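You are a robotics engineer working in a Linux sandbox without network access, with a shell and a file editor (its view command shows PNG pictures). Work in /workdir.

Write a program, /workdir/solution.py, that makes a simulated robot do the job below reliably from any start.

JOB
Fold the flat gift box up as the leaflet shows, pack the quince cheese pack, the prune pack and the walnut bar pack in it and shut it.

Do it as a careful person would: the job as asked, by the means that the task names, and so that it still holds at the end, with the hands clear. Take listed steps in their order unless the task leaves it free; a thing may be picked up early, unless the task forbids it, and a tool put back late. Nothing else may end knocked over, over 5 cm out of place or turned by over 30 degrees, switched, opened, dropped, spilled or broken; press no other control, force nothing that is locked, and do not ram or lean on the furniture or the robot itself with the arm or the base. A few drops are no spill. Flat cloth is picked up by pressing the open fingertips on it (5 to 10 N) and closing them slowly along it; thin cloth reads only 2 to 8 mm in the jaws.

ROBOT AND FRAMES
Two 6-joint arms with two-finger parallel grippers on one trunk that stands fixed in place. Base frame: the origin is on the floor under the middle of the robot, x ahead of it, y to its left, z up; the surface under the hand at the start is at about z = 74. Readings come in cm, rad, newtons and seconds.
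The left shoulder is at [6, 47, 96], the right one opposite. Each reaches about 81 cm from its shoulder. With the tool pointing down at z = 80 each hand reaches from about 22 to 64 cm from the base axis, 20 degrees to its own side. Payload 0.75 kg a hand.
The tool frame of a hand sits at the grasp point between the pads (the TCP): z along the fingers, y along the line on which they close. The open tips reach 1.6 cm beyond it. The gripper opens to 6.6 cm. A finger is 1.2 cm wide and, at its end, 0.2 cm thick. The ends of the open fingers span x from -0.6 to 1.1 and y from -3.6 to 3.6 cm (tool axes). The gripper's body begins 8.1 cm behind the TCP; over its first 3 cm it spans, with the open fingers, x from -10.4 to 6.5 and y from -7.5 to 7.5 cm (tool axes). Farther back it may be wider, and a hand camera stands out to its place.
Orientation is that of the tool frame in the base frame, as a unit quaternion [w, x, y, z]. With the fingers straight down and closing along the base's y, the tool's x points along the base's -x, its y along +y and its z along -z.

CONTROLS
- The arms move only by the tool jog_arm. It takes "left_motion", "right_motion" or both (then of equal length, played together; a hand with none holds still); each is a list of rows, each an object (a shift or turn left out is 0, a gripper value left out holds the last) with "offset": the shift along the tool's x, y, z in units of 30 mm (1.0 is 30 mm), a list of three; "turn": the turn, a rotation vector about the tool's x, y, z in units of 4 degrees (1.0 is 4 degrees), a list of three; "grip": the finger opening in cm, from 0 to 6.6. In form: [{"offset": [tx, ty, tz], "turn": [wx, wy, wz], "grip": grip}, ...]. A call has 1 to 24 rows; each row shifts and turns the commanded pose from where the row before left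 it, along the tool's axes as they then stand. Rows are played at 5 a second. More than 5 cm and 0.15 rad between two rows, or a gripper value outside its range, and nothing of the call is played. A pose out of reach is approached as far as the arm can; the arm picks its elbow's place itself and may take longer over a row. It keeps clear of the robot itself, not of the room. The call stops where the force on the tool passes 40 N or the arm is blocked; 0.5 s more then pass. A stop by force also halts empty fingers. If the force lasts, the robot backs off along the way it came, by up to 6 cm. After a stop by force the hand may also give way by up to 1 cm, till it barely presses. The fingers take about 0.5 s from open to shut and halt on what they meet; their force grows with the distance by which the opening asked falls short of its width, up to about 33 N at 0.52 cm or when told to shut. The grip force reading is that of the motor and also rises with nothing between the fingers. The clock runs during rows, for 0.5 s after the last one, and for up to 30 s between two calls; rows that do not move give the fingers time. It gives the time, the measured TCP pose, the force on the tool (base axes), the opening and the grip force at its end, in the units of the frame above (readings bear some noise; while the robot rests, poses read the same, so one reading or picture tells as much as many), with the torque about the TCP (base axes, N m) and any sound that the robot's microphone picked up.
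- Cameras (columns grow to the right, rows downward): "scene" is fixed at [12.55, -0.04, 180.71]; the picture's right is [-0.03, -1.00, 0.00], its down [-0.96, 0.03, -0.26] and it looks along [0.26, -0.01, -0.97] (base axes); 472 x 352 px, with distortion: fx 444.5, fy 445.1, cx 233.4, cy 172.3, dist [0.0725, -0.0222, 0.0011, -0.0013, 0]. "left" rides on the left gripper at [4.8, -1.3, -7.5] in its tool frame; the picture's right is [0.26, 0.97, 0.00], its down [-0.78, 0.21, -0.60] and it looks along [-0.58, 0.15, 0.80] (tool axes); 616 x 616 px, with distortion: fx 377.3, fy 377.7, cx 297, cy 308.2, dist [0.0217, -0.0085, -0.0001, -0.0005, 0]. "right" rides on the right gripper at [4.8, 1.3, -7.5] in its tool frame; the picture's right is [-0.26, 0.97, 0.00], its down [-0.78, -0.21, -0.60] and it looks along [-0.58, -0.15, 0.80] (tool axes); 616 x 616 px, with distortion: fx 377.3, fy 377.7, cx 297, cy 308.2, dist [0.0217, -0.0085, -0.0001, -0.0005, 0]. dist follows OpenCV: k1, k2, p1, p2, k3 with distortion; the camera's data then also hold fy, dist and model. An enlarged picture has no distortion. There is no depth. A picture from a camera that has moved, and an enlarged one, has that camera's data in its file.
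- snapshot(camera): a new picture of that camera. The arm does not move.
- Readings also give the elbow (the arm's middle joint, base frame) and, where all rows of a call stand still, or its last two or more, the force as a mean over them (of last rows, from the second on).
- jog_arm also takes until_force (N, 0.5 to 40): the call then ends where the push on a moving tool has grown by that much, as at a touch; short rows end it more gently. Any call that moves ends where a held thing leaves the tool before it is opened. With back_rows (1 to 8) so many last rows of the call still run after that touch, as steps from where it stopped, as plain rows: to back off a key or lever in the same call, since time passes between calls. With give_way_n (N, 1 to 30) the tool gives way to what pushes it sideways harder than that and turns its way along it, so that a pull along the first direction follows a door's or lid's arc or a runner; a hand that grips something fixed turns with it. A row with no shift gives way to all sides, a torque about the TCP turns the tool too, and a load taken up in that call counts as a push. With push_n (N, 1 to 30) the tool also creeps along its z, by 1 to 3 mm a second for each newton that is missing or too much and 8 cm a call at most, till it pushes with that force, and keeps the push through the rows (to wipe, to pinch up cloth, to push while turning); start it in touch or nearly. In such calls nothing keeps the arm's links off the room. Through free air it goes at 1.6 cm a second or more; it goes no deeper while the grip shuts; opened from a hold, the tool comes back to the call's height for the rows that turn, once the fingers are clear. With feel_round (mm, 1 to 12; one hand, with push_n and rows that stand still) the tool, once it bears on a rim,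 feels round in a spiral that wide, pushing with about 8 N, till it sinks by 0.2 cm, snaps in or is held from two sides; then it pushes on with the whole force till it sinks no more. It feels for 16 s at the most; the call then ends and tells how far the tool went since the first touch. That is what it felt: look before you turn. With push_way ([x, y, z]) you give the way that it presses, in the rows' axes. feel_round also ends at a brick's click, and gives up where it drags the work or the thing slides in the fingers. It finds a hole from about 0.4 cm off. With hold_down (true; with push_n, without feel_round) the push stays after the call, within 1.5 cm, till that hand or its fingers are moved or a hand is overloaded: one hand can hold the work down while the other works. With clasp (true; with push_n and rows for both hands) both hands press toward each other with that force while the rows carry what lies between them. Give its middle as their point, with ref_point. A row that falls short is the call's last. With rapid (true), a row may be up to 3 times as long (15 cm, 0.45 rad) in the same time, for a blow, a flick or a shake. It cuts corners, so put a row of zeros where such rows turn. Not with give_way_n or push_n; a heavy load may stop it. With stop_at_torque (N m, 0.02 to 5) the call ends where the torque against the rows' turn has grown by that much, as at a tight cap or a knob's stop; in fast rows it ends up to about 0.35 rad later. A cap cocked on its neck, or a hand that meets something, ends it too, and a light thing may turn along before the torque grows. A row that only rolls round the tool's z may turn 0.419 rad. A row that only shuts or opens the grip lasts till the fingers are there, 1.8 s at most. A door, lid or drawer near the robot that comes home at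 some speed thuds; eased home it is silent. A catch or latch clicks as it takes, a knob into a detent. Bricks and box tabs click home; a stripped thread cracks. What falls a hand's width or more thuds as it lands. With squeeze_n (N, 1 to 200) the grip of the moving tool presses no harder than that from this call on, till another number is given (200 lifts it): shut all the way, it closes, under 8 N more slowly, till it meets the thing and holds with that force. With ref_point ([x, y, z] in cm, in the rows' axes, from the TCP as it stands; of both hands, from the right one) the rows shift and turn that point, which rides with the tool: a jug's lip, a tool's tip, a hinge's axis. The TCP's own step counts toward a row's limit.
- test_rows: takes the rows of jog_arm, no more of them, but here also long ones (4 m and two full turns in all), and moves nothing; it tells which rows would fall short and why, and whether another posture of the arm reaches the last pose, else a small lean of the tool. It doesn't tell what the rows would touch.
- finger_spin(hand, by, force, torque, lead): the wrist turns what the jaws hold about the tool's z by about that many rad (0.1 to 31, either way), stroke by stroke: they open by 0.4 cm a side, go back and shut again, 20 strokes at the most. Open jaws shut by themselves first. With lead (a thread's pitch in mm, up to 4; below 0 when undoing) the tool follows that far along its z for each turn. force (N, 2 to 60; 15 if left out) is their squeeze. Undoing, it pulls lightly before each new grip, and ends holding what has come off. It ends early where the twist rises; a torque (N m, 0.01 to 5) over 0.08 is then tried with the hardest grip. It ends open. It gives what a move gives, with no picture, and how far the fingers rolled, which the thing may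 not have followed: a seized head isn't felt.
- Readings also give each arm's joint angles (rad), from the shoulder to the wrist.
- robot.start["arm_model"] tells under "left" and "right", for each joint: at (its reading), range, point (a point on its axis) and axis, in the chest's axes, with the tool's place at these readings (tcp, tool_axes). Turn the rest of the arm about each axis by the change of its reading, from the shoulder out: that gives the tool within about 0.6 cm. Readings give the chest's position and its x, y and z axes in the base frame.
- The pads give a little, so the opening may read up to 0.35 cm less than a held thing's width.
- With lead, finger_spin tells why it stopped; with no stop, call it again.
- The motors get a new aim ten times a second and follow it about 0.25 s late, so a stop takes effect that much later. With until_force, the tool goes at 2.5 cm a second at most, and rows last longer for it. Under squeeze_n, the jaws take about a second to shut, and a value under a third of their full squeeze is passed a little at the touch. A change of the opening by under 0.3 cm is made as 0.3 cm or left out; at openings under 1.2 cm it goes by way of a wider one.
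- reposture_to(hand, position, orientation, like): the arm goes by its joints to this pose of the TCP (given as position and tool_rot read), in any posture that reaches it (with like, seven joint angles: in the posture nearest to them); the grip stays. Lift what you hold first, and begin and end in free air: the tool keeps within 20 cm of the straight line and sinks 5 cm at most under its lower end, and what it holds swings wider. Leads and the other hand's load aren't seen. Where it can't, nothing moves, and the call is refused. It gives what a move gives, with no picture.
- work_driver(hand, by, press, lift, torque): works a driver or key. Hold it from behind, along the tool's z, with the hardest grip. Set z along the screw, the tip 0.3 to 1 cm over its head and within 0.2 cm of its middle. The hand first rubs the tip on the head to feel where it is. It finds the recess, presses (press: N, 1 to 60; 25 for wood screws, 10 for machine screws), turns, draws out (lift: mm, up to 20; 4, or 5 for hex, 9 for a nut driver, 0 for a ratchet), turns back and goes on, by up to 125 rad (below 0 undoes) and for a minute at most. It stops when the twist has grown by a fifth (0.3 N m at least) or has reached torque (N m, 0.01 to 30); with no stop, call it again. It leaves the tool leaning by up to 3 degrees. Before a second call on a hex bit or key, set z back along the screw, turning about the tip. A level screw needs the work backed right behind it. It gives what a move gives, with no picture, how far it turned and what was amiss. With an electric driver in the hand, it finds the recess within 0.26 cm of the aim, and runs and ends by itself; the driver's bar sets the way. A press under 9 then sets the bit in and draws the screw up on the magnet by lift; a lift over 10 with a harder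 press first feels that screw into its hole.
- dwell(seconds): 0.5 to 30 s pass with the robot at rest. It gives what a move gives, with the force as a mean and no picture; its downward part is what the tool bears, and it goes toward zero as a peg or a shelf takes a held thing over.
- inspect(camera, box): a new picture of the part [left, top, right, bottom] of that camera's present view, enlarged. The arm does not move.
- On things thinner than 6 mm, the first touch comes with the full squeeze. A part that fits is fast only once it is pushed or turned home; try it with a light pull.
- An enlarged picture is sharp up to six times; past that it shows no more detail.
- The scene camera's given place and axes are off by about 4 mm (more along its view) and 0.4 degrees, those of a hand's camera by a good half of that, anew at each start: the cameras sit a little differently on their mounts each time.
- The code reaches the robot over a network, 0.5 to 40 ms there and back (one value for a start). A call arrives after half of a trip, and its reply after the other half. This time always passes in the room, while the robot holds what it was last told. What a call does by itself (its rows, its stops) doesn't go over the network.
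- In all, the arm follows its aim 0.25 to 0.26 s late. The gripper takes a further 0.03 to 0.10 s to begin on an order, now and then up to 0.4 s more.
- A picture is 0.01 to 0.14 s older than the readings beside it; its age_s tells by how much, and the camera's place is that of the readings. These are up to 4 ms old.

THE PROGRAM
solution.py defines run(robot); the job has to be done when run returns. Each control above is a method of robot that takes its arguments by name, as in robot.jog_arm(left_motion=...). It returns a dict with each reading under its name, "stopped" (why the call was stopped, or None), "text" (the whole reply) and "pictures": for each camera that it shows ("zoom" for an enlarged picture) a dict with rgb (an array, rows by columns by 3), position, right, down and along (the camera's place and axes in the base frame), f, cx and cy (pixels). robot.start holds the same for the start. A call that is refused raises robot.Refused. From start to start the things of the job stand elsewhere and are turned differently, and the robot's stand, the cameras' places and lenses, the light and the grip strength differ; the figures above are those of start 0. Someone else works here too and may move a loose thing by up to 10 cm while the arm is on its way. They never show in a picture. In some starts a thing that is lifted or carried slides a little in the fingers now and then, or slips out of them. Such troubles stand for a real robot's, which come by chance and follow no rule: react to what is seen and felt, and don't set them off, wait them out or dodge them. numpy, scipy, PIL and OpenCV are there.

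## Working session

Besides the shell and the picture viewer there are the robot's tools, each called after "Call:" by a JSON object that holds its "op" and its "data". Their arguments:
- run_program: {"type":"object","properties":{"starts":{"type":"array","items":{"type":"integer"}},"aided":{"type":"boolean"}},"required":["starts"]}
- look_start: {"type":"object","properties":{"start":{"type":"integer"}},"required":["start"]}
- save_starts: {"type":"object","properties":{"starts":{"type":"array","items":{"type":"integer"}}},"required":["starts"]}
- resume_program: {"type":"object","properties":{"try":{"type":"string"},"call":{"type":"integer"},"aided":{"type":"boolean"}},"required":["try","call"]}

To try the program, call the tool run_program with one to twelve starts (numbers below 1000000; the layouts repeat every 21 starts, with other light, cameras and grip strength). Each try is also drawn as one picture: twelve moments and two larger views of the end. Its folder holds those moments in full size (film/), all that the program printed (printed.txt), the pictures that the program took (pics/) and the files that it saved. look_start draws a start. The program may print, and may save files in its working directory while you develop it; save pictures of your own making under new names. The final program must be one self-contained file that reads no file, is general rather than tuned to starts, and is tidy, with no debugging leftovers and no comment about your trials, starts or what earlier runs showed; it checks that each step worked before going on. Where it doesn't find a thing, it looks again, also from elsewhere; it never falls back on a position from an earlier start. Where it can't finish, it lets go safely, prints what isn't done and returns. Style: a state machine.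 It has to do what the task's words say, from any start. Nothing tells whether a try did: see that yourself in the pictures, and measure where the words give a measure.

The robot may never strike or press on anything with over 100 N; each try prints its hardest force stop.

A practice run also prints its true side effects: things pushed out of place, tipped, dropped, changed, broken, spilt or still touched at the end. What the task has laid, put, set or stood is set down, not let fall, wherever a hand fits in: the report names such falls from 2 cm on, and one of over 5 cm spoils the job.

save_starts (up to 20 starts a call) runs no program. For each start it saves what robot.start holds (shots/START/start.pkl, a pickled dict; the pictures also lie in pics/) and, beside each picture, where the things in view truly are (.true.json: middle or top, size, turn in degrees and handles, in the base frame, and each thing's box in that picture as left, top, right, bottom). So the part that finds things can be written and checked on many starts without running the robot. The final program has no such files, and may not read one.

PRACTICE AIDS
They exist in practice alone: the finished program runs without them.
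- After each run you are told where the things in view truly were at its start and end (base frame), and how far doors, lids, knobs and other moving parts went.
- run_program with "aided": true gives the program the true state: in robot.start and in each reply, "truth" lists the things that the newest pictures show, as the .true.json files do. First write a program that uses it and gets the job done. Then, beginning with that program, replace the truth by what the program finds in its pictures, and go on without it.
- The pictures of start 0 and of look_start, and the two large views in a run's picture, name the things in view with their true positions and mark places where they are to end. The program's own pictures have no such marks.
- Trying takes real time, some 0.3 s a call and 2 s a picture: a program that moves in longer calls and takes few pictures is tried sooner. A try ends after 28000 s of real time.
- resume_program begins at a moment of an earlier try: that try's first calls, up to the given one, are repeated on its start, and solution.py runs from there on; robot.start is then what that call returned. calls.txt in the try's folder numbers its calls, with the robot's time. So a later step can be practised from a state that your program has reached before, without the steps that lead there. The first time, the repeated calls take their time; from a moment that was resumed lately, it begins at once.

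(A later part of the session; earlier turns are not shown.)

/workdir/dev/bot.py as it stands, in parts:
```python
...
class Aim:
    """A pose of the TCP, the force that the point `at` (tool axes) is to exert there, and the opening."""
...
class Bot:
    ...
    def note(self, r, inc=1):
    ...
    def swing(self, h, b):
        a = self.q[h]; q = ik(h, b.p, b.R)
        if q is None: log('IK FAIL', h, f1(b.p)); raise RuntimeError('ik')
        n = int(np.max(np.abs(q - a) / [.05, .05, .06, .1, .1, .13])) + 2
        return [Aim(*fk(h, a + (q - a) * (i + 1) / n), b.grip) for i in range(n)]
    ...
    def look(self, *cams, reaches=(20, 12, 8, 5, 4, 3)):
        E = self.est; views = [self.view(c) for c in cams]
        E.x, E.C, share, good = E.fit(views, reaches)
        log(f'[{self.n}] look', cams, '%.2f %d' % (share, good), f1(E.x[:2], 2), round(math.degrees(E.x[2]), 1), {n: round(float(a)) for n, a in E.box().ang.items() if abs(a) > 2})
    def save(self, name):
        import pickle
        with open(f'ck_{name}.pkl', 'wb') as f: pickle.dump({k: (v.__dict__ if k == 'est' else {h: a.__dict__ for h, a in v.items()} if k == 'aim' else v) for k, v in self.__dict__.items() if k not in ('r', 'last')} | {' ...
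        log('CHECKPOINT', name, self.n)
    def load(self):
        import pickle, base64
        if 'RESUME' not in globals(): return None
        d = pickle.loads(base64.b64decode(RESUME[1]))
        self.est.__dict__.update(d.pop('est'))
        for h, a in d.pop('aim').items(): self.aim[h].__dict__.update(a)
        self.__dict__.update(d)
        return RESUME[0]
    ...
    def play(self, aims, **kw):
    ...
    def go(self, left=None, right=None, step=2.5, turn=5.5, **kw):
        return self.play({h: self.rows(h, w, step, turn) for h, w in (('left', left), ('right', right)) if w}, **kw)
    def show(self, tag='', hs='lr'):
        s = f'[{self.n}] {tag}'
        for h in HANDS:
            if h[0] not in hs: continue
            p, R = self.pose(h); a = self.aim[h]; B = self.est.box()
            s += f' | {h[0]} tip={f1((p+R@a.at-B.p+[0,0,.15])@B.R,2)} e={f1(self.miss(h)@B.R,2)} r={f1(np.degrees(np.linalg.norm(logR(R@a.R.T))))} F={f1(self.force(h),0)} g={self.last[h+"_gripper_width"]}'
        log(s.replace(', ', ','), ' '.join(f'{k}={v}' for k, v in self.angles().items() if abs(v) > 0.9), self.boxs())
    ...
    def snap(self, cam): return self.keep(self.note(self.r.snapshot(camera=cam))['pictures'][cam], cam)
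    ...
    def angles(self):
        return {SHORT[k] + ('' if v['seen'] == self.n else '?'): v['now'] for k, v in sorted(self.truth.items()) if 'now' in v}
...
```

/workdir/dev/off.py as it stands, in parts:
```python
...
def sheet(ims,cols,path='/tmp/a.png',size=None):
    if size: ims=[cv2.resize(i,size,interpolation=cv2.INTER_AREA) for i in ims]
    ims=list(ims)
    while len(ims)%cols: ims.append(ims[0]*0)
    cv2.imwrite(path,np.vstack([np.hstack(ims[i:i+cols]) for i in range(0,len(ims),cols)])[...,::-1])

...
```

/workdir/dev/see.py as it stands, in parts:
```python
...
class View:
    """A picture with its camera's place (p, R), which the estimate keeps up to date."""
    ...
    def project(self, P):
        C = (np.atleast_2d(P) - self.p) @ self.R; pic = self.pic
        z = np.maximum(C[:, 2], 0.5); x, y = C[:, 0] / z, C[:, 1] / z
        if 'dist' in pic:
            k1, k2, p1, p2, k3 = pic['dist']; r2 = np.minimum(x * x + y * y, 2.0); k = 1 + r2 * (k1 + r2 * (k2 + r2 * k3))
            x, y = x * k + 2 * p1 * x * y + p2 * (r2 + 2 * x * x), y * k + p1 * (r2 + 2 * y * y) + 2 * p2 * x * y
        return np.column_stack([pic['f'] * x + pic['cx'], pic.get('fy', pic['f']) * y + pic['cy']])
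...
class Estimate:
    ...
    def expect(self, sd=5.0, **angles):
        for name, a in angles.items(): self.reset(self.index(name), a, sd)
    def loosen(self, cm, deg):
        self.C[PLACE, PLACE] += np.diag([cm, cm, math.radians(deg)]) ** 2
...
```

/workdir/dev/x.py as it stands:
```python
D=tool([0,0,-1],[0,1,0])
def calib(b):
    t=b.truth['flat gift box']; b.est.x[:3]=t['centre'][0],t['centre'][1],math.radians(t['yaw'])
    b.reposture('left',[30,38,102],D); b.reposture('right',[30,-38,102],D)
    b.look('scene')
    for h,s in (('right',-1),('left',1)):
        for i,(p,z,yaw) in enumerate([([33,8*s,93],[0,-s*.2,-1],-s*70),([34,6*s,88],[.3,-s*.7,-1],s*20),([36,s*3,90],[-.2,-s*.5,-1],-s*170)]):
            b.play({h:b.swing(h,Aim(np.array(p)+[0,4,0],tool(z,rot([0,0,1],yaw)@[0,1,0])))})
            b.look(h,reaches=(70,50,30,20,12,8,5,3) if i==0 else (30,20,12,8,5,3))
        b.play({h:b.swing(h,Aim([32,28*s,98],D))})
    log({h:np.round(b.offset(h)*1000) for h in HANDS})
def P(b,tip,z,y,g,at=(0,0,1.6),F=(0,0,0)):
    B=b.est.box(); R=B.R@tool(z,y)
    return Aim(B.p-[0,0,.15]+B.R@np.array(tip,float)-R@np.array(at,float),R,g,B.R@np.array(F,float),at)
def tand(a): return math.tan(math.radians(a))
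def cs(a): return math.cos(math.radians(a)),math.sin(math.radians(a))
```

```bash
cd /workdir/dev; ./l
```

```text
[22] hold | r tip=[-1.13,2.02,1.08] e=[-0.13,0.02,0.28] r=0.3 F=[-1.0,-3.0,29.0] g=2.74  box [33.9, 5.4, 74.1] -8.0 0
[25] look ('left',) 0.87 97 [33.63, 4.8] -8.0 {}
[26] down | l tip=[14.03,2.86,-0.01] e=[-0.27,-0.14,-0.11] r=0.6 F=[-0.0,-1.0,7.0] g=6.55  box [33.9, 5.4, 74.1] -8.0 0
[27] in | l tip=[13.43,3.3,0.02] e=[-0.27,0.3,-0.08] r=1.2 F=[21.0,-11.0,-1.0] g=6.62  box [33.7, 5.5, 74.1] -7.0 0
STOP 28 stopped in row 1 (right hand): the force on the tool passed its limit at 40 N (the readings are from after the stop); the commanded pose is now the measured one
[28] in | l tip=[9.53,3.16,0.73] e=[0.0,0.0,0.0] r=0.0 F=[-5.0,4.0,5.0] g=6.51  box [33.1, 5.8, 74.1] -5.0 0
[30] up4 | l tip=[10.01,0.51,0.5] e=[-3.7,-2.49,0.05] r=5.2 F=[5.0,-4.0,-0.0] g=6.59  box [30.5, 6.1, 74.1] -9.0 0
[31] up10 | l tip=[9.5,0.84,0.35] e=[-4.14,-2.16,-0.63] r=6.2 F=[14.0,-12.0,-5.0] g=6.59  box [30.5, 6.2, 74.2] -9.0 0
[32] up20 | l tip=[9.2,1.08,0.65] e=[-4.21,-1.92,-1.19] r=6.5 F=[14.0,-13.0,-5.0] g=6.59  box [30.5, 6.2, 74.2] -9.0 0
[33] up30 | l tip=[8.87,1.48,1.06] e=[-4.17,-1.52,-1.58] r=6.4 F=[13.0,-13.0,-6.0] g=6.59  box [30.5, 6.2, 74.2] -9.0 0
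[34] up45 | l tip=[8.54,1.98,1.61] e=[-3.69,-1.02,-2.07] r=6.2 F=[13.0,-13.0,-5.0] g=6.59  box [30.5, 6.2, 74.2] -9.0 0
[36] rel | l tip=[14.0,3.4,4.93] e=[0.76,0.4,0.23] r=1.2 F=[1.0,-2.0,-4.0] g=6.59  box [30.5, 6.2, 74.2] -9.0 0
CHECKPOINT up 36
[37]  | l tip=[14.0,3.4,4.93] e=[0.76,0.4,0.23] r=1.2 F=[1.0,-2.0,-4.0] g=6.59  box [30.5, 6.2, 74.2] -9.0 0
```

```bash
cd /workdir/dev; cat > e1.py <<'EOF'
def run(robot):
    b = Bot(robot)
    if not b.load(): calib(b); b.save('cal')
    H=lambda z,F=0,S=0:P(b,[-2,2,z],[0,.8,-1],[1,0,0],1.5,F=(S,0,-F))
    b.play({'right':b.swing('right',H(10))})
    b.go(right=[H(1.5),H(.6,3),H(.6,14)]); b.show('hold','r')
    def L(X,Z,t=5,F=(0,0,0)): return P(b,[X,3,Z],[-tand(t),-.1,-1],[1,0,0],6.6,(0,3.3,1.6),F)
    b.play({'left':b.swing('left',L(14.5,12))})
    b.go(left=[L(14.6,1.5)]); b.est.loosen(.3,1); b.look('left')
    def arc(a,N,T=1.0,r=5.07,d=0):
        c,s=cs(a)
        return L(8.65+r*c+d*s,.05+r*s-d*c,F=(-N*c-T*s,0,-N*s+T*c))
    b.go(left=[L(14.5,.05,F=(0,0,-3))]); b.show('down','l')
    b.go(left=[L(13.7,.05,F=(-5,0,-3))],right=[H(.6,14,3)]); b.show('in')
    b.go(left=[L(13.7,.05,F=(-9,0,-3))],right=[H(.6,14,7)]); b.show('in')
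    b.snap('left'); b.save('edge')
    for a in (1,4,8,14,22,32,45):
        b.go(left=[arc(a,9)]); b.show('up%d'%a,'l')
    b.snap('left')
    b.go(left=[arc(45,0,0,6.5)],right=[H(.6,10,0)]); b.show('rel','l')
    b.save('up')
    if b.angles().get('far',0)>8:
      for top in (60,75,90,105,120,135):
        a=b.angles()['far']
        b.go(left=[arc(a-15,0,0,6),arc(a-15,0,0,4.5)]+[arc(x,0,1,4.5) for x in np.arange(a,top+1,5)]); b.show('push%d'%top,'l')
        b.go(left=[arc(x,0,0,4.5) for x in np.arange(top,top-50,-5)]); b.show('rel','l')
      b.note(robot.dwell(seconds=20)); b.show('wait','l')
    b.snap('left'); b.show('','l')
EOF
./mk x.py e1.py 10 cal
```

```text
resume 010_start5 call 20
```

Call:
{"op": "resume_program", "data": {"try": "010_start5", "call": 20, "aided": true}}

```text
start 5: the program ran to its end; ended at 129 s after 34 calls; force stops 0; side effects: sweet box is still touched; picture: runs/014_start5/film.png
truly, at the start (base frame, cm): flat gift box middle [33.8, 5.1, 74.1], turned -8.0 degrees; quince cheese pack middle [29.9, -26.1, 75.1], turned -164.0 degrees; flat gift box inside top [33.8, 5.3, 74.3], turned -8.0 degrees; prune pack middle [32.3, -41.4, 75.1], turned -73.0 degrees; walnut bar pack middle [42.2, -21.0, 75.0], turned 80.0 degrees; flat gift box front wall middle [32.1, -6.5, 74.1], turned to -0.0 degrees (shut 90.0, open 0.0); flat gift box wall top middle [31.7, -9.3, 74.1], turned to -0.0 degrees (shut 90.0, open 0.0); flat gift box left front ear middle [21.0, -4.9, 74.1], turned to -0.0 degrees (shut 90.0, open 0.0); flat gift box left side middle [22.6, 6.7, 74.1], turned to 0.0 degrees (shut 90.0, open 0.0); flat gift box inner wall middle [31.3, -12.1, 74.1], turned to 0.0 degrees (shut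 90.0, open 0.0); flat gift box right front ear middle [43.2, -8.1, 74.1], turned to -0.0 degrees (shut 90.0, open 0.0); flat gift box right side middle [44.9, 3.6, 74.1], turned to 0.0 degrees (shut 90.0, open 0.0); flat gift box back wall middle [35.4, 16.8, 74.1], turned to -0.0 degrees (shut 90.0, open 0.0); flat gift box left back ear middle [24.3, 18.3, 74.1], turned to 0.0 degrees (shut 90.0, open 0.0); flat gift box right back ear middle [46.5, 15.1, 74.1], turned to 0.0 degrees (shut 90.0, open 0.0); flat gift box lid middle [37.0, 27.9, 74.1], turned to 0.0 degrees (shut 90.0, open 0.0)
truly, at the end (base frame, cm): flat gift box middle [33.3, 5.9, 74.1], turned -5.0 degrees; quince cheese pack middle [29.9, -26.1, 75.1], turned -164.0 degrees; flat gift box inside top [33.3, 6.1, 74.3], turned -5.0 degrees; prune pack middle [32.3, -41.4, 75.1], turned -73.0 degrees; walnut bar pack middle [42.2, -21.0, 75.0], turned 80.0 degrees; flat gift box right side middle [44.4, 4.9, 74.7], turned to 11.5 degrees (shut 90.0, open 0.0); flat gift box left side middle [22.1, 6.9, 74.2], turned to 0.1 degrees (shut 90.0, open 0.0); flat gift box back wall middle [34.4, 17.6, 74.1], turned to 0.0 degrees (shut 90.0, open 0.0); flat gift box right back ear middle [45.5, 16.6, 74.7], turned to 0.1 degrees (shut 90.0, open 0.0); flat gift box front wall middle [32.3, -5.8, 74.2], turned to 0.0 degrees (shut 90.0, open 0.0); flat gift box left back ear middle [23.2, 18.5, 74.2], turned to 0.1 degrees (shut 90.0, open 0.0); flat gift box left front ear middle [21.1, -4.8, 74.2], turned to 0.0 degrees (shut 90.0, open 0.0); flat gift box wall top middle [32.0, -8.6, 74.2], turned to -0.0 degrees (shut 90.0, open 0.0); flat gift box right front ear middle [43.4, -6.8, 74.7],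 turned to 0.0 degrees (shut 90.0, open 0.0); flat gift box inner wall middle [31.8, -11.5, 74.2], turned to -0.0 degrees (shut 90.0, open 0.0); flat gift box right lid wing middle [45.5, 28.2, 74.2], turned to -0.0 degrees (shut 90.0, open 0.0)
truly, parts that move: flat gift box front wall turns from 90 (shut) to 0 (open) degrees: -0 at the start, -0 to -0 on the way, 0 at the end; flat gift box wall top turns from 90 (shut) to 0 (open) degrees: -0 at the start, -0 to -0 on the way, -0 at the end; flat gift box left front ear turns from 90 (shut) to 0 (open) degrees: -0 at the start, -0 to -0 on the way, 0 at the end; flat gift box left side turns from 90 (shut) to 0 (open) degrees: 0 at the start, 0 to 0.1 on the way, 0.1 at the end; flat gift box inner wall turns from 90 (shut) to 0 (open) degrees: 0 at the start, 0 to 0 on the way, -0 at the end; flat gift box right front ear turns from 90 (shut) to 0 (open) degrees: -0 at the start, -0 to -0 on the way, 0 at the end; flat gift box right side turns from 90 (shut) to 0 (open) degrees: 0 at the start, 0 to 32.5 on the way, 11.5 at the end; flat gift box back wall turns from 90 (shut) to 0 (open) degrees: -0 at the start, -0 to 0.1 on the way, 0 at the end
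```

```bash
cd /workdir/dev; ./l
```

```text
[22] hold | r tip=[-2.22,1.76,0.25] e=[-0.22,-0.24,-0.35] r=0.7 F=[-4.0,-7.0,24.0] g=1.44  box [33.8, 5.2, 74.1] -8.0 0
[25] look ('left',) 0.88 94 [33.54, 4.68] -7.9 {}
[26] down | l tip=[14.19,2.85,-0.09] e=[-0.31,-0.15,-0.14] r=0.7 F=[-3.0,1.0,8.0] g=6.59  box [33.8, 5.2, 74.1] -8.0 0
[27] in | l tip=[13.56,3.03,-0.05] e=[-0.14,0.03,-0.1] r=0.8 F=[21.0,-14.0,-2.0] g=6.59 | r tip=[-2.26,1.62,0.27] e=[-0.26,-0.38,-0.33] r=1.1 F=[-9.0,-12.0,26.0] g=1.44  box [33.7, 5.2, 74.1] -8.0 0
[28] in | l tip=[13.35,3.42,-0.02] e=[-0.35,0.42,-0.07] r=1.8 F=[19.0,-7.0,-1.0] g=6.62 | r tip=[-2.38,1.86,0.29] e=[-0.38,-0.14,-0.31] r=1.3 F=[-11.0,-8.0,26.0] g=1.48  box [33.6, 5.5, 74.1] -7.0 0
CHECKPOINT edge 29
[30] up1 | l tip=[13.35,3.46,0.01] e=[-0.37,0.46,-0.13] r=2.2 F=[13.0,-1.0,-5.0] g=6.62  box [33.6, 5.5, 74.1] -7.0 0
[31] up4 | l tip=[13.34,3.5,0.14] e=[-0.37,0.5,-0.27] r=2.3 F=[14.0,-3.0,-6.0] g=6.62 far=2.0 box [33.6, 5.5, 74.1] -7.0 0
[32] up8 | l tip=[13.28,3.53,0.56] e=[-0.39,0.53,-0.2] r=2.2 F=[26.0,-13.0,-5.0] g=6.62 far=6.8 box [33.6, 5.6, 74.1] -7.0 0
[33] up14 | l tip=[13.2,3.68,0.6] e=[-0.37,0.68,-0.68] r=2.7 F=[19.0,-6.0,-6.0] g=6.62 far=7.3 box [33.5, 5.7, 74.1] -7.0 0
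[34] up22 | l tip=[12.98,3.83,1.18] e=[-0.37,0.83,-0.77] r=2.7 F=[27.0,-13.0,-5.0] g=6.62 far=14.0 box [33.5, 5.7, 74.1] -6.0 0
[35] up32 | l tip=[12.71,4.04,1.68] e=[-0.24,1.04,-1.06] r=3.0 F=[24.0,-12.0,-6.0] g=6.62 far=19.7 box [33.4, 5.8, 74.1] -6.0 0
[36] up45 | l tip=[12.13,4.26,2.68] e=[-0.1,1.26,-0.95] r=2.7 F=[23.0,-10.0,-1.0] g=6.59 far=32.5 box [33.3, 5.9, 74.1] -5.0 0
[38] rel | l tip=[13.32,3.2,4.7] e=[0.08,0.2,0.05] r=0.6 F=[-12.0,12.0,1.0] g=6.59 far=10.3 box [33.3, 5.9, 74.1] -5.0 0
CHECKPOINT up 38
[39] push60 | l tip=[10.62,2.67,3.79] e=[-0.26,-0.33,-0.17] r=0.4 F=[12.0,-12.0,-4.0] g=6.59 far=11.5 box [33.3, 5.9, 74.1] -5.0 0
[40] rel | l tip=[13.01,3.02,1.29] e=[0.01,0.02,0.08] r=0.2 F=[-12.0,10.0,3.0] g=6.59 far=11.5 box [33.3, 5.9, 74.1] -5.0 0
[41] push75 | l tip=[9.78,2.69,4.16] e=[-0.3,-0.31,-0.16] r=0.6 F=[12.0,-11.0,-4.0] g=6.59 far=11.5 box [33.3, 5.9, 74.1] -5.0 0
[42] rel | l tip=[12.59,3.08,2.36] e=[0.04,0.08,0.06] r=0.2 F=[-12.0,10.0,3.0] g=6.59 far=11.5 box [33.3, 5.9, 74.1] -5.0 0
[43] push90 | l tip=[8.5,2.62,4.35] e=[-0.42,-0.38,-0.19] r=0.7 F=[12.0,-12.0,-5.0] g=6.59 far=11.5 box [33.3, 5.9, 74.1] -5.0 0
[44] rel | l tip=[11.94,3.21,3.27] e=[0.11,0.21,0.04] r=0.5 F=[-12.0,11.0,2.0] g=6.59 far=11.5 box [33.3, 5.9, 74.1] -5.0 0
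[45] push105 | l tip=[7.49,2.71,4.26] e=[-0.26,-0.29,-0.2] r=0.4 F=[11.0,-11.0,-5.0] g=6.59 far=11.5 box [33.3, 5.9, 74.1] -5.0 0
[46] rel | l tip=[10.97,3.17,4.05] e=[0.07,0.17,0.1] r=0.4 F=[-11.0,9.0,2.0] g=6.59 far=11.5 box [33.3, 5.9, 74.1] -5.0 0
[48] push120 | l tip=[6.62,3.13,3.87] e=[-0.02,0.13,-0.21] r=0.5 F=[11.0,-9.0,-4.0] g=6.59 far=11.5 box [33.3, 5.9, 74.1] -5.0 0
[49] rel | l tip=[9.97,3.15,4.46] e=[0.15,0.15,0.07] r=0.7 F=[-9.0,9.0,2.0] g=6.59 far=11.5 box [33.3, 5.9, 74.1] -5.0 0
[51] push135 | l tip=[5.65,3.13,3.24] e=[-0.02,0.13,-0.18] r=0.6 F=[10.0,-9.0,-4.0] g=6.59 far=11.5 box [33.3, 5.9, 74.1] -5.0 0
[52] rel | l tip=[8.79,3.19,4.62] e=[0.14,0.19,0.07] r=0.4 F=[-9.0,9.0,2.0] g=6.59 far=11.5 box [33.3, 5.9, 74.1] -5.0 0
[53] wait | l tip=[9.0,3.2,4.59] e=[0.35,0.2,0.04] r=0.4 F=[-4.0,3.0,1.0] g=6.59 far=11.5 box [33.3, 5.9, 74.1] -5.0 0
[54]  | l tip=[9.0,3.2,4.59] e=[0.35,0.2,0.04] r=0.4 F=[-4.0,3.0,1.0] g=6.59 far=11.5 box [33.3, 5.9, 74.1] -5.0 0
```

```bash
cd /workdir/dev
cat > e1.py <<'EOF'
def run(robot):
    b = Bot(robot); b.load()
    H=lambda z,F=0,S=0:P(b,[-2,2,z],[0,.8,-1],[1,0,0],1.5,F=(S,0,-F))
    def L(X,Z,t=5,F=(0,0,0),up=0): return P(b,[X,3,Z],[-tand(t),-.1,-1],[1,0,0],6.6,(0,3.3,1.6-up),F)
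    def arc(a,N,T=1.0,r=5.07,d=0):
        c,s=cs(a)
        return L(8.65+r*c+d*s,.05+r*s-d*c,F=(-N*c-T*s,0,-N*s+T*c))
    def pad(a,T=0,t=10,gap=0):
        c,s=cs(a)
        if a<90-t: return L(8.65+5.07*c+.15*s+gap,.15+5.07*s-.15*c,t,(-T*s,0,T*c),1.2)
        return L(8.65+3.87*c+.15*s+gap,.15+3.87*s-.15*c,t,(-T*s,0,T*c))
    b.go(left=[arc(a,9,min(4,a/5)) for a in range(2,31,2)]); b.show('up','l')
    b.go(left=[arc(a,8,4) for a in range(32,56,2)]); b.show('up','l')
    b.go(left=[arc(55,0,0,5.3),arc(45,0,0,6.5)],right=[H(.6,12,0)]); b.show('rel','l')
    b.est.loosen(.4,2); b.est.expect(5,far=b.angles()['far']); b.look('left')
    if b.angles().get('far',0)>20:
      for top in (60,80,100,115,130):
        a=b.angles()['far']
        b.go(left=[pad(a,gap=1.2),pad(a-3)]+[pad(x,min(4,(x-a)/5)) for x in np.arange(a,top+1,4)]); b.show('push%d'%top,'l')
        b.go(left=[pad(x) for x in np.arange(top,top-36,-5)]+[pad(top-35,gap=1)]); b.show('rel','l')
      b.note(robot.dwell(seconds=20)); b.show('wait','l')
    b.look('left'); b.save('up')
EOF
./mk x.py e1.py 14 edge
```

```text
resume 014_start5 call 29
```

Call:
{"op": "resume_program", "data": {"try": "014_start5", "call": 29, "aided": true}}

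```text
start 5: the program ran to its end; ended at 118 s after 16 calls; force stops 0; side effects: sweet box is still touched; sweet box right side is still touched; picture: runs/015_start5/film.png
truly, at the start (base frame, cm): flat gift box middle [33.8, 5.1, 74.1], turned -8.0 degrees; quince cheese pack middle [29.9, -26.1, 75.1], turned -164.0 degrees; flat gift box inside top [33.8, 5.3, 74.3], turned -8.0 degrees; prune pack middle [32.3, -41.4, 75.1], turned -73.0 degrees; walnut bar pack middle [42.2, -21.0, 75.0], turned 80.0 degrees; flat gift box front wall middle [32.1, -6.5, 74.1], turned to -0.0 degrees (shut 90.0, open 0.0); flat gift box wall top middle [31.7, -9.3, 74.1], turned to -0.0 degrees (shut 90.0, open 0.0); flat gift box left front ear middle [21.0, -4.9, 74.1], turned to -0.0 degrees (shut 90.0, open 0.0); flat gift box left side middle [22.6, 6.7, 74.1], turned to 0.0 degrees (shut 90.0, open 0.0); flat gift box inner wall middle [31.3, -12.1, 74.1], turned to 0.0 degrees (shut 90.0, open 0.0); flat gift box right front ear middle [43.2, -8.1, 74.1], turned to -0.0 degrees (shut 90.0, open 0.0); flat gift box right side middle [44.9, 3.6, 74.1], turned to 0.0 degrees (shut 90.0, open 0.0); flat gift box back wall middle [35.4, 16.8, 74.1], turned to -0.0 degrees (shut 90.0, open 0.0); flat gift box left back ear middle [24.3, 18.3, 74.1], turned to 0.0 degrees (shut 90.0, open 0.0); flat gift box right back ear middle [46.5, 15.1, 74.1], turned to 0.0 degrees (shut 90.0, open 0.0); flat gift box lid middle [37.0, 27.9, 74.1], turned to 0.0 degrees (shut 90.0, open 0.0)
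truly, at the end (base frame, cm): flat gift box middle [33.5, 5.7, 74.1], turned -7.0 degrees; quince cheese pack middle [29.9, -26.1, 75.1], turned -164.0 degrees; flat gift box inside top [33.5, 5.9, 74.3], turned -7.0 degrees; prune pack middle [32.3, -41.4, 75.1], turned -73.0 degrees; walnut bar pack middle [42.2, -21.0, 75.0], turned 80.0 degrees; flat gift box right side middle [42.7, 4.7, 76.6], turned to 75.9 degrees (shut 90.0, open 0.0); flat gift box left side middle [22.4, 7.0, 74.2], turned to 0.1 degrees (shut 90.0, open 0.0); flat gift box right back ear middle [44.1, 16.3, 76.6], turned to -0.1 degrees (shut 90.0, open 0.0); flat gift box back wall middle [34.9, 17.4, 74.1], turned to 0.1 degrees (shut 90.0, open 0.0); flat gift box front wall middle [32.2, -5.9, 74.2], turned to 0.0 degrees (shut 90.0, open 0.0); flat gift box left back ear middle [23.7, 18.6, 74.2], turned to 0.1 degrees (shut 90.0, open 0.0); flat gift box left front ear middle [21.1, -4.7, 74.2], turned to 0.0 degrees (shut 90.0, open 0.0); flat gift box wall top middle [31.9, -8.8, 74.2], turned to -0.0 degrees (shut 90.0, open 0.0); flat gift box right front ear middle [41.4, -7.0, 76.6], turned to -0.0 degrees (shut 90.0, open 0.0); flat gift box inner wall middle [31.5, -11.6, 74.2], turned to -0.0 degrees (shut 90.0, open 0.0); flat gift box right lid wing middle [46.3, 27.7, 74.2], turned to -0.0 degrees (shut 90.0, open 0.0)
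truly, parts that move: flat gift box front wall turns from 90 (shut) to 0 (open) degrees: -0 at the start, -0 to -0 on the way, 0 at the end; flat gift box wall top turns from 90 (shut) to 0 (open) degrees: -0 at the start, -0 to -0 on the way, -0 at the end; flat gift box left front ear turns from 90 (shut) to 0 (open) degrees: -0 at the start, -0 to -0 on the way, 0 at the end; flat gift box left side turns from 90 (shut) to 0 (open) degrees: 0 at the start, 0 to 0.1 on the way, 0.1 at the end; flat gift box inner wall turns from 90 (shut) to 0 (open) degrees: 0 at the start, 0 to 0 on the way, -0 at the end; flat gift box right front ear turns from 90 (shut) to 0 (open) degrees: -0 at the start, -0 to -0 on the way, -0 at the end; flat gift box right side turns from 90 (shut) to 0 (open) degrees: 0 at the start, 0 to 134.1 on the way, 75.9 at the end; flat gift box back wall turns from 90 (shut) to 0 (open) degrees: -0 at the start, -0 to 0.1 on the way, 0.1 at the end
```

```bash
cd /workdir/dev; ./l
```

```text
[30] up | l tip=[12.68,3.68,2.38] e=[-0.36,0.68,-0.2] r=2.7 F=[22.0,-7.0,-3.0] g=6.62 far=28.7 box [33.5, 5.6, 74.1] -7.0 0
[31] up | l tip=[11.29,3.66,4.07] e=[-0.34,0.66,-0.08] r=2.4 F=[20.0,-8.0,3.0] g=6.59 far=53.6 box [33.5, 5.7, 74.1] -7.0 0
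[32] rel | l tip=[13.32,3.23,4.66] e=[0.07,0.23,0.01] r=0.4 F=[-12.0,10.0,1.0] g=6.59 far=22.8 box [33.5, 5.7, 74.1] -7.0 0
[33] look ('left',) 0.80 90 [33.34, 5.06] -6.5 {'far': 23}
[34] push60 | l tip=[11.2,2.87,4.37] e=[-0.21,-0.13,-0.04] r=0.8 F=[17.0,-12.0,-6.0] g=6.59 far=59.3 box [33.5, 5.7, 74.1] -7.0 0
[35] rel | l tip=[14.33,3.2,2.2] e=[0.03,0.2,0.04] r=0.3 F=[-13.0,11.0,3.0] g=6.59 far=27.3 box [33.5, 5.7, 74.1] -7.0 0
[36] push80 | l tip=[9.36,2.81,5.08] e=[-0.38,-0.19,-0.03] r=1.0 F=[10.0,-6.0,-4.0] g=6.59 far=83.3 box [33.5, 5.7, 74.1] -7.0 0
[37] rel | l tip=[13.41,3.18,3.7] e=[0.07,0.18,0.07] r=0.2 F=[-12.0,11.0,3.0] g=6.59 far=39.9 box [33.5, 5.7, 74.1] -7.0 0
[38] push100 | l tip=[7.42,2.72,3.71] e=[-0.71,-0.28,-0.28] r=1.2 F=[15.0,-11.0,-3.0] g=6.59 far=109.1 box [33.5, 5.7, 74.1] -7.0 0
[39] rel | l tip=[11.95,3.18,4.78] e=[0.02,0.18,0.1] r=0.4 F=[-12.0,10.0,2.0] g=6.59 far=53.6 box [33.5, 5.7, 74.1] -7.0 0
[40] push115 | l tip=[6.62,2.79,3.45] e=[-0.62,-0.21,-0.31] r=1.5 F=[14.0,-11.0,-4.0] g=6.59 far=121.8 box [33.5, 5.7, 74.1] -7.0 0
[41] rel | l tip=[10.49,3.21,3.99] e=[0.02,0.21,0.05] r=0.3 F=[-10.0,9.0,2.0] g=6.59 far=67.7 box [33.5, 5.7, 74.1] -7.0 0
[42] push130 | l tip=[5.88,2.92,2.99] e=[-0.52,-0.08,-0.31] r=1.2 F=[13.0,-11.0,-3.0] g=6.59 far=134.1 box [33.5, 5.7, 74.1] -7.0 0
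[43] rel | l tip=[9.58,3.13,4.07] e=[0.12,0.13,0.05] r=0.4 F=[-11.0,9.0,2.0] g=6.59 far=78.1 box [33.5, 5.7, 74.1] -7.0 0
[44] wait | l tip=[9.78,3.14,4.05] e=[0.32,0.14,0.03] r=0.5 F=[-3.0,2.0,1.0] g=6.59 far=75.9 box [33.5, 5.7, 74.1] -7.0 0
[45] look ('left',) 0.17 23 [33.35, 5.11] -6.5 {'far': 24}
CHECKPOINT up 45
```

```bash
cd /workdir/dev
cat > e1.py <<'EOF'
def run(robot):
    b = Bot(robot); b.load()
    H=lambda z,F=0,S=0:P(b,[-5,-2,z],[0.2,.8,-1],[1,0,0],1.5,F=(S,0,-F))
    def tip(a,T=0,t=15,gap=0,r=3.9):
        c,s=cs(a)
        return P(b,[8.65+r*c+.3*s+gap,3,.15+r*s-.3*c],[-tand(t),-.4,-1],[1,0,0],0.0,(0,0,1.6),(-T*s,0,T*c))
    a=b.aim['right']
    b.go(right=[Aim(a.p+[0,0,2],a.R),H(2),H(.5,2),H(.5,10)])
    a=b.aim['left']
    b.go(left=[Aim(a.p+[2,0,0],a.R),Aim(a.p+[2,0,4],a.R),P(b,[13,3,7],[-tand(15),-.4,-1],[1,0,0],0.0)]); b.show('free','l')
    for top,wait in ((130,0),(130,10),(130,0),(150,0),(165,0),(178,0),(178,10)):
        a=b.angles()['far']
        b.go(left=[tip(a,gap=3),tip(a,gap=.6)]+[tip(x,min(4,(x-a)/5)) for x in np.linspace(a,top,16)]); b.show('push%d'%top,'l')
        if wait: b.note(robot.dwell(seconds=wait))
        b.go(left=[tip(x) for x in np.linspace(top,max(60,top-100),14)]+[tip(max(60,top-100),gap=2.5)]); b.show('rel','l')
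    b.note(robot.dwell(seconds=30)); b.show('wait','l')
    b.snap('left'); b.save('up')
EOF
./mk x.py e1.py 15 up
```

```text
resume 015_start5 call 45
```

Call:
{"op": "resume_program", "data": {"try": "015_start5", "call": 45, "aided": true}}

```text
start 5: the program ran to its end; ended at 228 s after 20 calls; force stops 0; side effects: sweet box is still touched; picture: runs/016_start5/film.png
truly, at the start (base frame, cm): flat gift box middle [33.8, 5.1, 74.1], turned -8.0 degrees; quince cheese pack middle [29.9, -26.1, 75.1], turned -164.0 degrees; flat gift box inside top [33.8, 5.3, 74.3], turned -8.0 degrees; prune pack middle [32.3, -41.4, 75.1], turned -73.0 degrees; walnut bar pack middle [42.2, -21.0, 75.0], turned 80.0 degrees; flat gift box front wall middle [32.1, -6.5, 74.1], turned to -0.0 degrees (shut 90.0, open 0.0); flat gift box wall top middle [31.7, -9.3, 74.1], turned to -0.0 degrees (shut 90.0, open 0.0); flat gift box left front ear middle [21.0, -4.9, 74.1], turned to -0.0 degrees (shut 90.0, open 0.0); flat gift box left side middle [22.6, 6.7, 74.1], turned to 0.0 degrees (shut 90.0, open 0.0); flat gift box inner wall middle [31.3, -12.1, 74.1], turned to 0.0 degrees (shut 90.0, open 0.0); flat gift box right front ear middle [43.2, -8.1, 74.1], turned to -0.0 degrees (shut 90.0, open 0.0); flat gift box right side middle [44.9, 3.6, 74.1], turned to 0.0 degrees (shut 90.0, open 0.0); flat gift box back wall middle [35.4, 16.8, 74.1], turned to -0.0 degrees (shut 90.0, open 0.0); flat gift box left back ear middle [24.3, 18.3, 74.1], turned to 0.0 degrees (shut 90.0, open 0.0); flat gift box right back ear middle [46.5, 15.1, 74.1], turned to 0.0 degrees (shut 90.0, open 0.0); flat gift box lid middle [37.0, 27.9, 74.1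], turned to 0.0 degrees (shut 90.0, open 0.0)
truly, at the end (base frame, cm): flat gift box middle [33.3, 5.7, 74.1], turned -6.0 degrees; quince cheese pack middle [29.9, -26.1, 75.1], turned -164.0 degrees; flat gift box inside top [33.3, 5.9, 74.3], turned -6.0 degrees; prune pack middle [32.3, -41.4, 75.1], turned -73.0 degrees; walnut bar pack middle [42.2, -21.0, 75.0], turned 80.0 degrees; flat gift box right side middle [41.6, 4.8, 76.7], turned to 95.5 degrees (shut 90.0, open 0.0); flat gift box left side middle [22.1, 6.8, 74.2], turned to 0.1 degrees (shut 90.0, open 0.0); flat gift box right back ear middle [44.7, 15.5, 76.9], turned to -42.9 degrees (shut 90.0, open 0.0); flat gift box front wall middle [32.1, -6.0, 74.2], turned to 0.0 degrees (shut 90.0, open 0.0); flat gift box left front ear middle [20.9, -4.9, 74.2], turned to 0.0 degrees (shut 90.0, open 0.0); flat gift box wall top middle [31.8, -8.8, 74.2], turned to -0.0 degrees (shut 90.0, open 0.0); flat gift box right front ear middle [42.5, -6.3, 76.9], turned to -42.9 degrees (shut 90.0, open 0.0); flat gift box inner wall middle [31.5, -11.7, 74.2], turned to -0.0 degrees (shut 90.0, open 0.0); flat gift box back wall middle [34.5, 17.4, 74.2], turned to 0.1 degrees (shut 90.0, open 0.0); flat gift box left back ear middle [23.3, 18.5, 74.2], turned to 0.1 degrees (shut 90.0, open 0.0); box leaflet middle [65.2, 1.7, 87.3], turned -102.0 degrees
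truly, parts that move: flat gift box front wall turns from 90 (shut) to 0 (open) degrees: -0 at the start, -0 to -0 on the way, 0 at the end; flat gift box wall top turns from 90 (shut) to 0 (open) degrees: -0 at the start, -0 to -0 on the way, -0 at the end; flat gift box left front ear turns from 90 (shut) to 0 (open) degrees: -0 at the start, -0 to -0 on the way, 0 at the end; flat gift box left side turns from 90 (shut) to 0 (open) degrees: 0 at the start, 0 to 0.1 on the way, 0.1 at the end; flat gift box inner wall turns from 90 (shut) to 0 (open) degrees: 0 at the start, 0 to 0 on the way, -0 at the end; flat gift box right front ear turns from 90 (shut) to 0 (open) degrees: -0 at the start, -76.5 to -0 on the way, -42.9 at the end; flat gift box right side turns from 90 (shut) to 0 (open) degrees: 0 at the start, 0 to 160.3 on the way, 95.5 at the end; flat gift box back wall turns from 90 (shut) to 0 (open) degrees: -0 at the start, -0 to 0.1 on the way, 0.1 at the end
```

```bash
cd /workdir/dev; ./l
```

```text
[47] free | l tip=[13.1,3.17,7.14] e=[0.1,0.17,0.14] r=0.2 F=[-16.0,10.0,2.0] g=0.0 far=68.1 box [33.3, 5.5, 74.1] -6.0 0
[48] push130 | l tip=[5.99,2.94,3.1] e=[-0.38,-0.06,-0.23] r=1.0 F=[14.0,-10.0,-4.0] g=0.0 far=134.2 box [33.3, 5.6, 74.1] -6.0 0
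[49] rel | l tip=[13.41,3.32,3.43] e=[0.05,0.32,0.05] r=0.4 F=[-15.0,10.0,2.0] g=0.0 far=71.5 box [33.3, 5.6, 74.1] -6.0 0
[50] push130 | l tip=[5.9,2.91,3.12] e=[-0.47,-0.09,-0.21] r=1.1 F=[14.0,-9.0,-4.0] g=0.0 far=134.3 box [33.3, 5.6, 74.1] -6.0 0
[52] rel | l tip=[13.45,3.28,3.45] e=[0.09,0.28,0.07] r=0.4 F=[-14.0,10.0,2.0] g=0.0 far=79.7 box [33.3, 5.6, 74.1] -6.0 0
[53] push130 | l tip=[5.84,2.84,3.12] e=[-0.53,-0.16,-0.21] r=1.2 F=[14.0,-10.0,-3.0] g=0.0 far=134.4 box [33.3, 5.6, 74.1] -6.0 0
[54] rel | l tip=[13.28,3.31,3.45] e=[-0.08,0.31,0.07] r=0.5 F=[-12.0,8.0,2.0] g=0.0 far=79.7 box [33.3, 5.6, 74.1] -6.0 0
[55] push150 | l tip=[5.68,2.84,2.96] e=[0.26,-0.16,0.6] r=0.4 F=[12.0,-8.0,4.0] g=0.0 far_be=-5.4 far_fe=-5.4 far=137.7 box [33.3, 5.6, 74.1] -6.0 0
[56] rel | l tip=[13.29,3.21,3.4] e=[-0.07,0.21,0.02] r=0.4 F=[-15.0,10.0,3.0] g=0.0 far=80.6 box [33.3, 5.7, 74.1] -6.0 0
[57] push165 | l tip=[5.56,2.8,2.65] e=[0.6,-0.2,1.2] r=1.2 F=[6.0,-2.0,18.0] g=0.0 far_be=-14.1 far_fe=-14.1 far=142.2 box [33.3, 5.7, 74.1] -6.0 0
[58] rel | l tip=[13.07,3.23,3.58] e=[-0.0,0.23,0.02] r=0.6 F=[-14.0,10.0,3.0] g=0.0 far_be=-4.3 far_fe=-4.3 far=82.2 box [33.3, 5.7, 74.1] -6.0 0
[59] push178 | l tip=[5.68,2.64,2.35] e=[0.92,-0.36,1.77] r=1.8 F=[3.0,0.0,24.0] g=0.0 far_be=-23.6 far_fe=-23.6 far=145.6 box [33.3, 5.7, 74.1] -6.0 0
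[60] rel | l tip=[12.27,3.23,3.9] e=[0.02,0.23,-0.01] r=0.7 F=[-12.0,10.0,3.0] g=0.0 far_be=-9.8 far_fe=-9.8 far=84.1 box [33.2, 5.7, 74.1] -6.0 0
[61] push178 | l tip=[5.55,2.7,2.26] e=[0.78,-0.3,1.68] r=1.6 F=[1.0,2.0,24.0] g=0.0 far_be=-29.1 far_fe=-29.1 far=147.5 box [33.2, 5.7, 74.1] -6.0 0
[63] rel | l tip=[12.35,3.22,3.91] e=[0.09,0.22,0.01] r=0.5 F=[-14.0,11.0,2.0] g=0.0 far_be=-43.0 far_fe=-43.0 far=95.6 box [33.2, 5.7, 74.1] -6.0 0
[64] wait | l tip=[12.48,3.21,3.87] e=[0.23,0.21,-0.03] r=0.4 F=[-5.0,3.0,1.0] g=0.0 far_be=-42.9 far_fe=-42.9 far=95.5 box [33.3, 5.7, 74.1] -6.0 0
CHECKPOINT up 65
```

```bash
cd /workdir/dev
python3 - <<'EOF'
import json,glob,math,numpy as np
for s in range(21):
    T={}
    for f in glob.glob(f'/workdir/shots/{s}/pics/*.true.json'):
        for t in json.load(open(f))['things']: T[t['name']]=t
    b=T.get('flat gift box'); l=T.get('box leaflet')
    out=f"{s:2d} box {b['centre'][:2]} {b['yaw']:4.0f}" if b else f'{s} ?'
    if l:
        y=math.radians(l['yaw']); R=np.array([[math.cos(y),-math.sin(y)],[math.sin(y),math.cos(y)]])
        c=[np.array(l['centre'][:2])+R@[a*21,d*9.65] for a in (-1,1) for d in (-1,1)]
        c=sorted(c,key=lambda p:p[0]-0*p[1]); f=sorted([np.array(l['centre'][:2])+R@[a*21,-9.65*np.sign(R[0,1])] for a in (-1,1)],key=lambda p:p[1])
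        out+=f" foot {np.round(f[0]).astype(int).tolist()} {np.round(f[1]).astype(int).tolist()}"
    out+=' packs '+' '.join(str(np.round(T[n]['centre'][:2]).astype(int).tolist()) for n in ('quince cheese pack','prune pack','walnut bar pack') if n in T)
    print(out.replace(', ',','))
EOF
cat ortho.py | head -30
```

```text
 0 box [38.2,10.6]    9 packs [42,-21] [57,-29] [34,-25]
 1 box [32.6,11.4]  -22 packs [25,-11] [47,-13] [43,-27]
 2 box [32.3,3.9]   11 foot [49,-15] [56,26] packs [26,-45] [30,-29] [44,-43]
 3 box [39.6,4.9]  -27 packs [40,-20] [28,-24] [49,-30]
 4 box [33.0,15.4]  -26 packs [26,-31] [29,-19] [43,-16]
 5 box [33.8,5.1]   -8 packs [30,-26] [32,-41] [42,-21]
 6 box [40.5,8.1]  -19 packs [38,-22] [41,-35] [52,-18]
 7 box [26.2,8.6]  -11 foot [59,-3] [47,37] packs [27,-17] [30,-28] [45,-29]
 8 box [41.7,14.9]   19 packs [52,-31] [40,-32] [45,-17]
 9 box [46.2,8.3]  -14 packs [35,-18] [41,-34] [49,-23]
10 box [43.8,-0.8]   18 packs [26,-22] [38,-33] [53,-31]
11 box [35.4,10.3]  -28 packs [27,-18] [57,-31] [43,-16]
12 box [44.8,9.1]   17 packs [26,-35] [46,-30] [25,-9]
13 box [34.7,21.3]   -9 packs [26,-19] [37,-15] [54,-14]
14 box [39.3,8.3]   17 packs [27,-14] [30,-43] [36,-30]
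15 box [43.8,8.0]   11 packs [26,-15] [28,-36] [57,-24]
16 box [50.8,21.3]   -9 packs [41,-31] [41,-14] [57,-11]
17 box [37.3,17.4]  -12 foot [64,-19] [59,23] packs [51,-30] [45,-7] [33,-20]
18 box [36.9,8.2]    2 packs [36,-32] [28,-19] [45,-30]
19 box [33.7,0.7]   -8 packs [37,-26] [26,-24] [55,-28]
20 box [40.3,4.9]  -25 packs [48,-30] [28,-32] [39,-41]
import sys, json, glob, numpy as np, cv2
sys.path.insert(0,'/workdir/dev')
from base import *
def load(f):
    d=json.load(open(f.replace('.png','.json')))
    for k in ('position','right','down','along','dist'):
        if k in d: d[k]=np.array(d[k],float)
    d['rgb']=cv2.imread(f)[...,::-1].copy(); return d
if __name__=='__main__':
    c=np.array([33.8,5.1,74.3]); Rb=rot([0,0,1],-8.1); S=28
    X,Y=np.meshgrid(np.arange(-16*S,16*S)/S, np.arange(-23*S,39*S)/S, indexing='ij')
    P=c+np.stack([X,Y,0*X],-1)@Rb.T
    out=np.zeros(X.shape+(3,),np.uint8)
    for f in sorted(glob.glob('/workdir/runs/004_start5/pics/*zoom.png')):
        p=load(f); u=project(p,P.reshape(-1,3)).reshape(X.shape+(2,)).astype(np.float32)
        w=cv2.remap(p['rgb'],u[...,0],u[...,1],cv2.INTER_CUBIC)
        m=(u[...,0]>3)&(u[...,0]<468)&(u[...,1]>3)&(u[...,1]<348)
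        out[m]=w[m]
    for x in range(-15,16,5):
        cv2.line(out,(0,(x+16)*S),(20,(x+16)*S),(255,255,0),1); cv2.putText(out,str(x),(22,(x+16)*S+5),0,.5,(255,255,0),1)
    for y in range(-20,39,5):
        cv2.line(out,((y+23)*S,0),((y+23)*S,20),(255,255,0),1); cv2.putText(out,str(y),((y+23)*S,35),0,.5,(255,255,0),1)
    cv2.imwrite('/tmp/a.png',out[...,::-1])
```

```bash
cd /workdir/dev; python3 - <<'EOF'
exec(open('off.py').read())
ims=[];S=3
for s in range(21):
    p=load(f'/workdir/shots/{s}/pics/000_scene.png'); w=View(p,'scene')
    X,Y=np.meshgrid(80-np.arange(0,80*S)/S, 65-np.arange(0,120*S)/S, indexing='ij')
    u=w.project(np.stack([X,Y,0*X+74],-1).reshape(-1,3)).reshape(X.shape+(2,)).astype(np.float32)
    im=cv2.remap(p['rgb'],u[...,0],u[...,1],cv2.INTER_LINEAR)
    for x in (20,40,60): cv2.line(im,(0,(80-x)*S),(120*S,(80-x)*S),(255,255,0),1)
    cv2.line(im,(65*S,0),(65*S,80*S),(255,255,0),1)
    cv2.putText(im,str(s),(4,20),0,.7,(0,255,0),2); ims.append(im)
sheet(ims,5)
EOF
```

```text
(no output)
```

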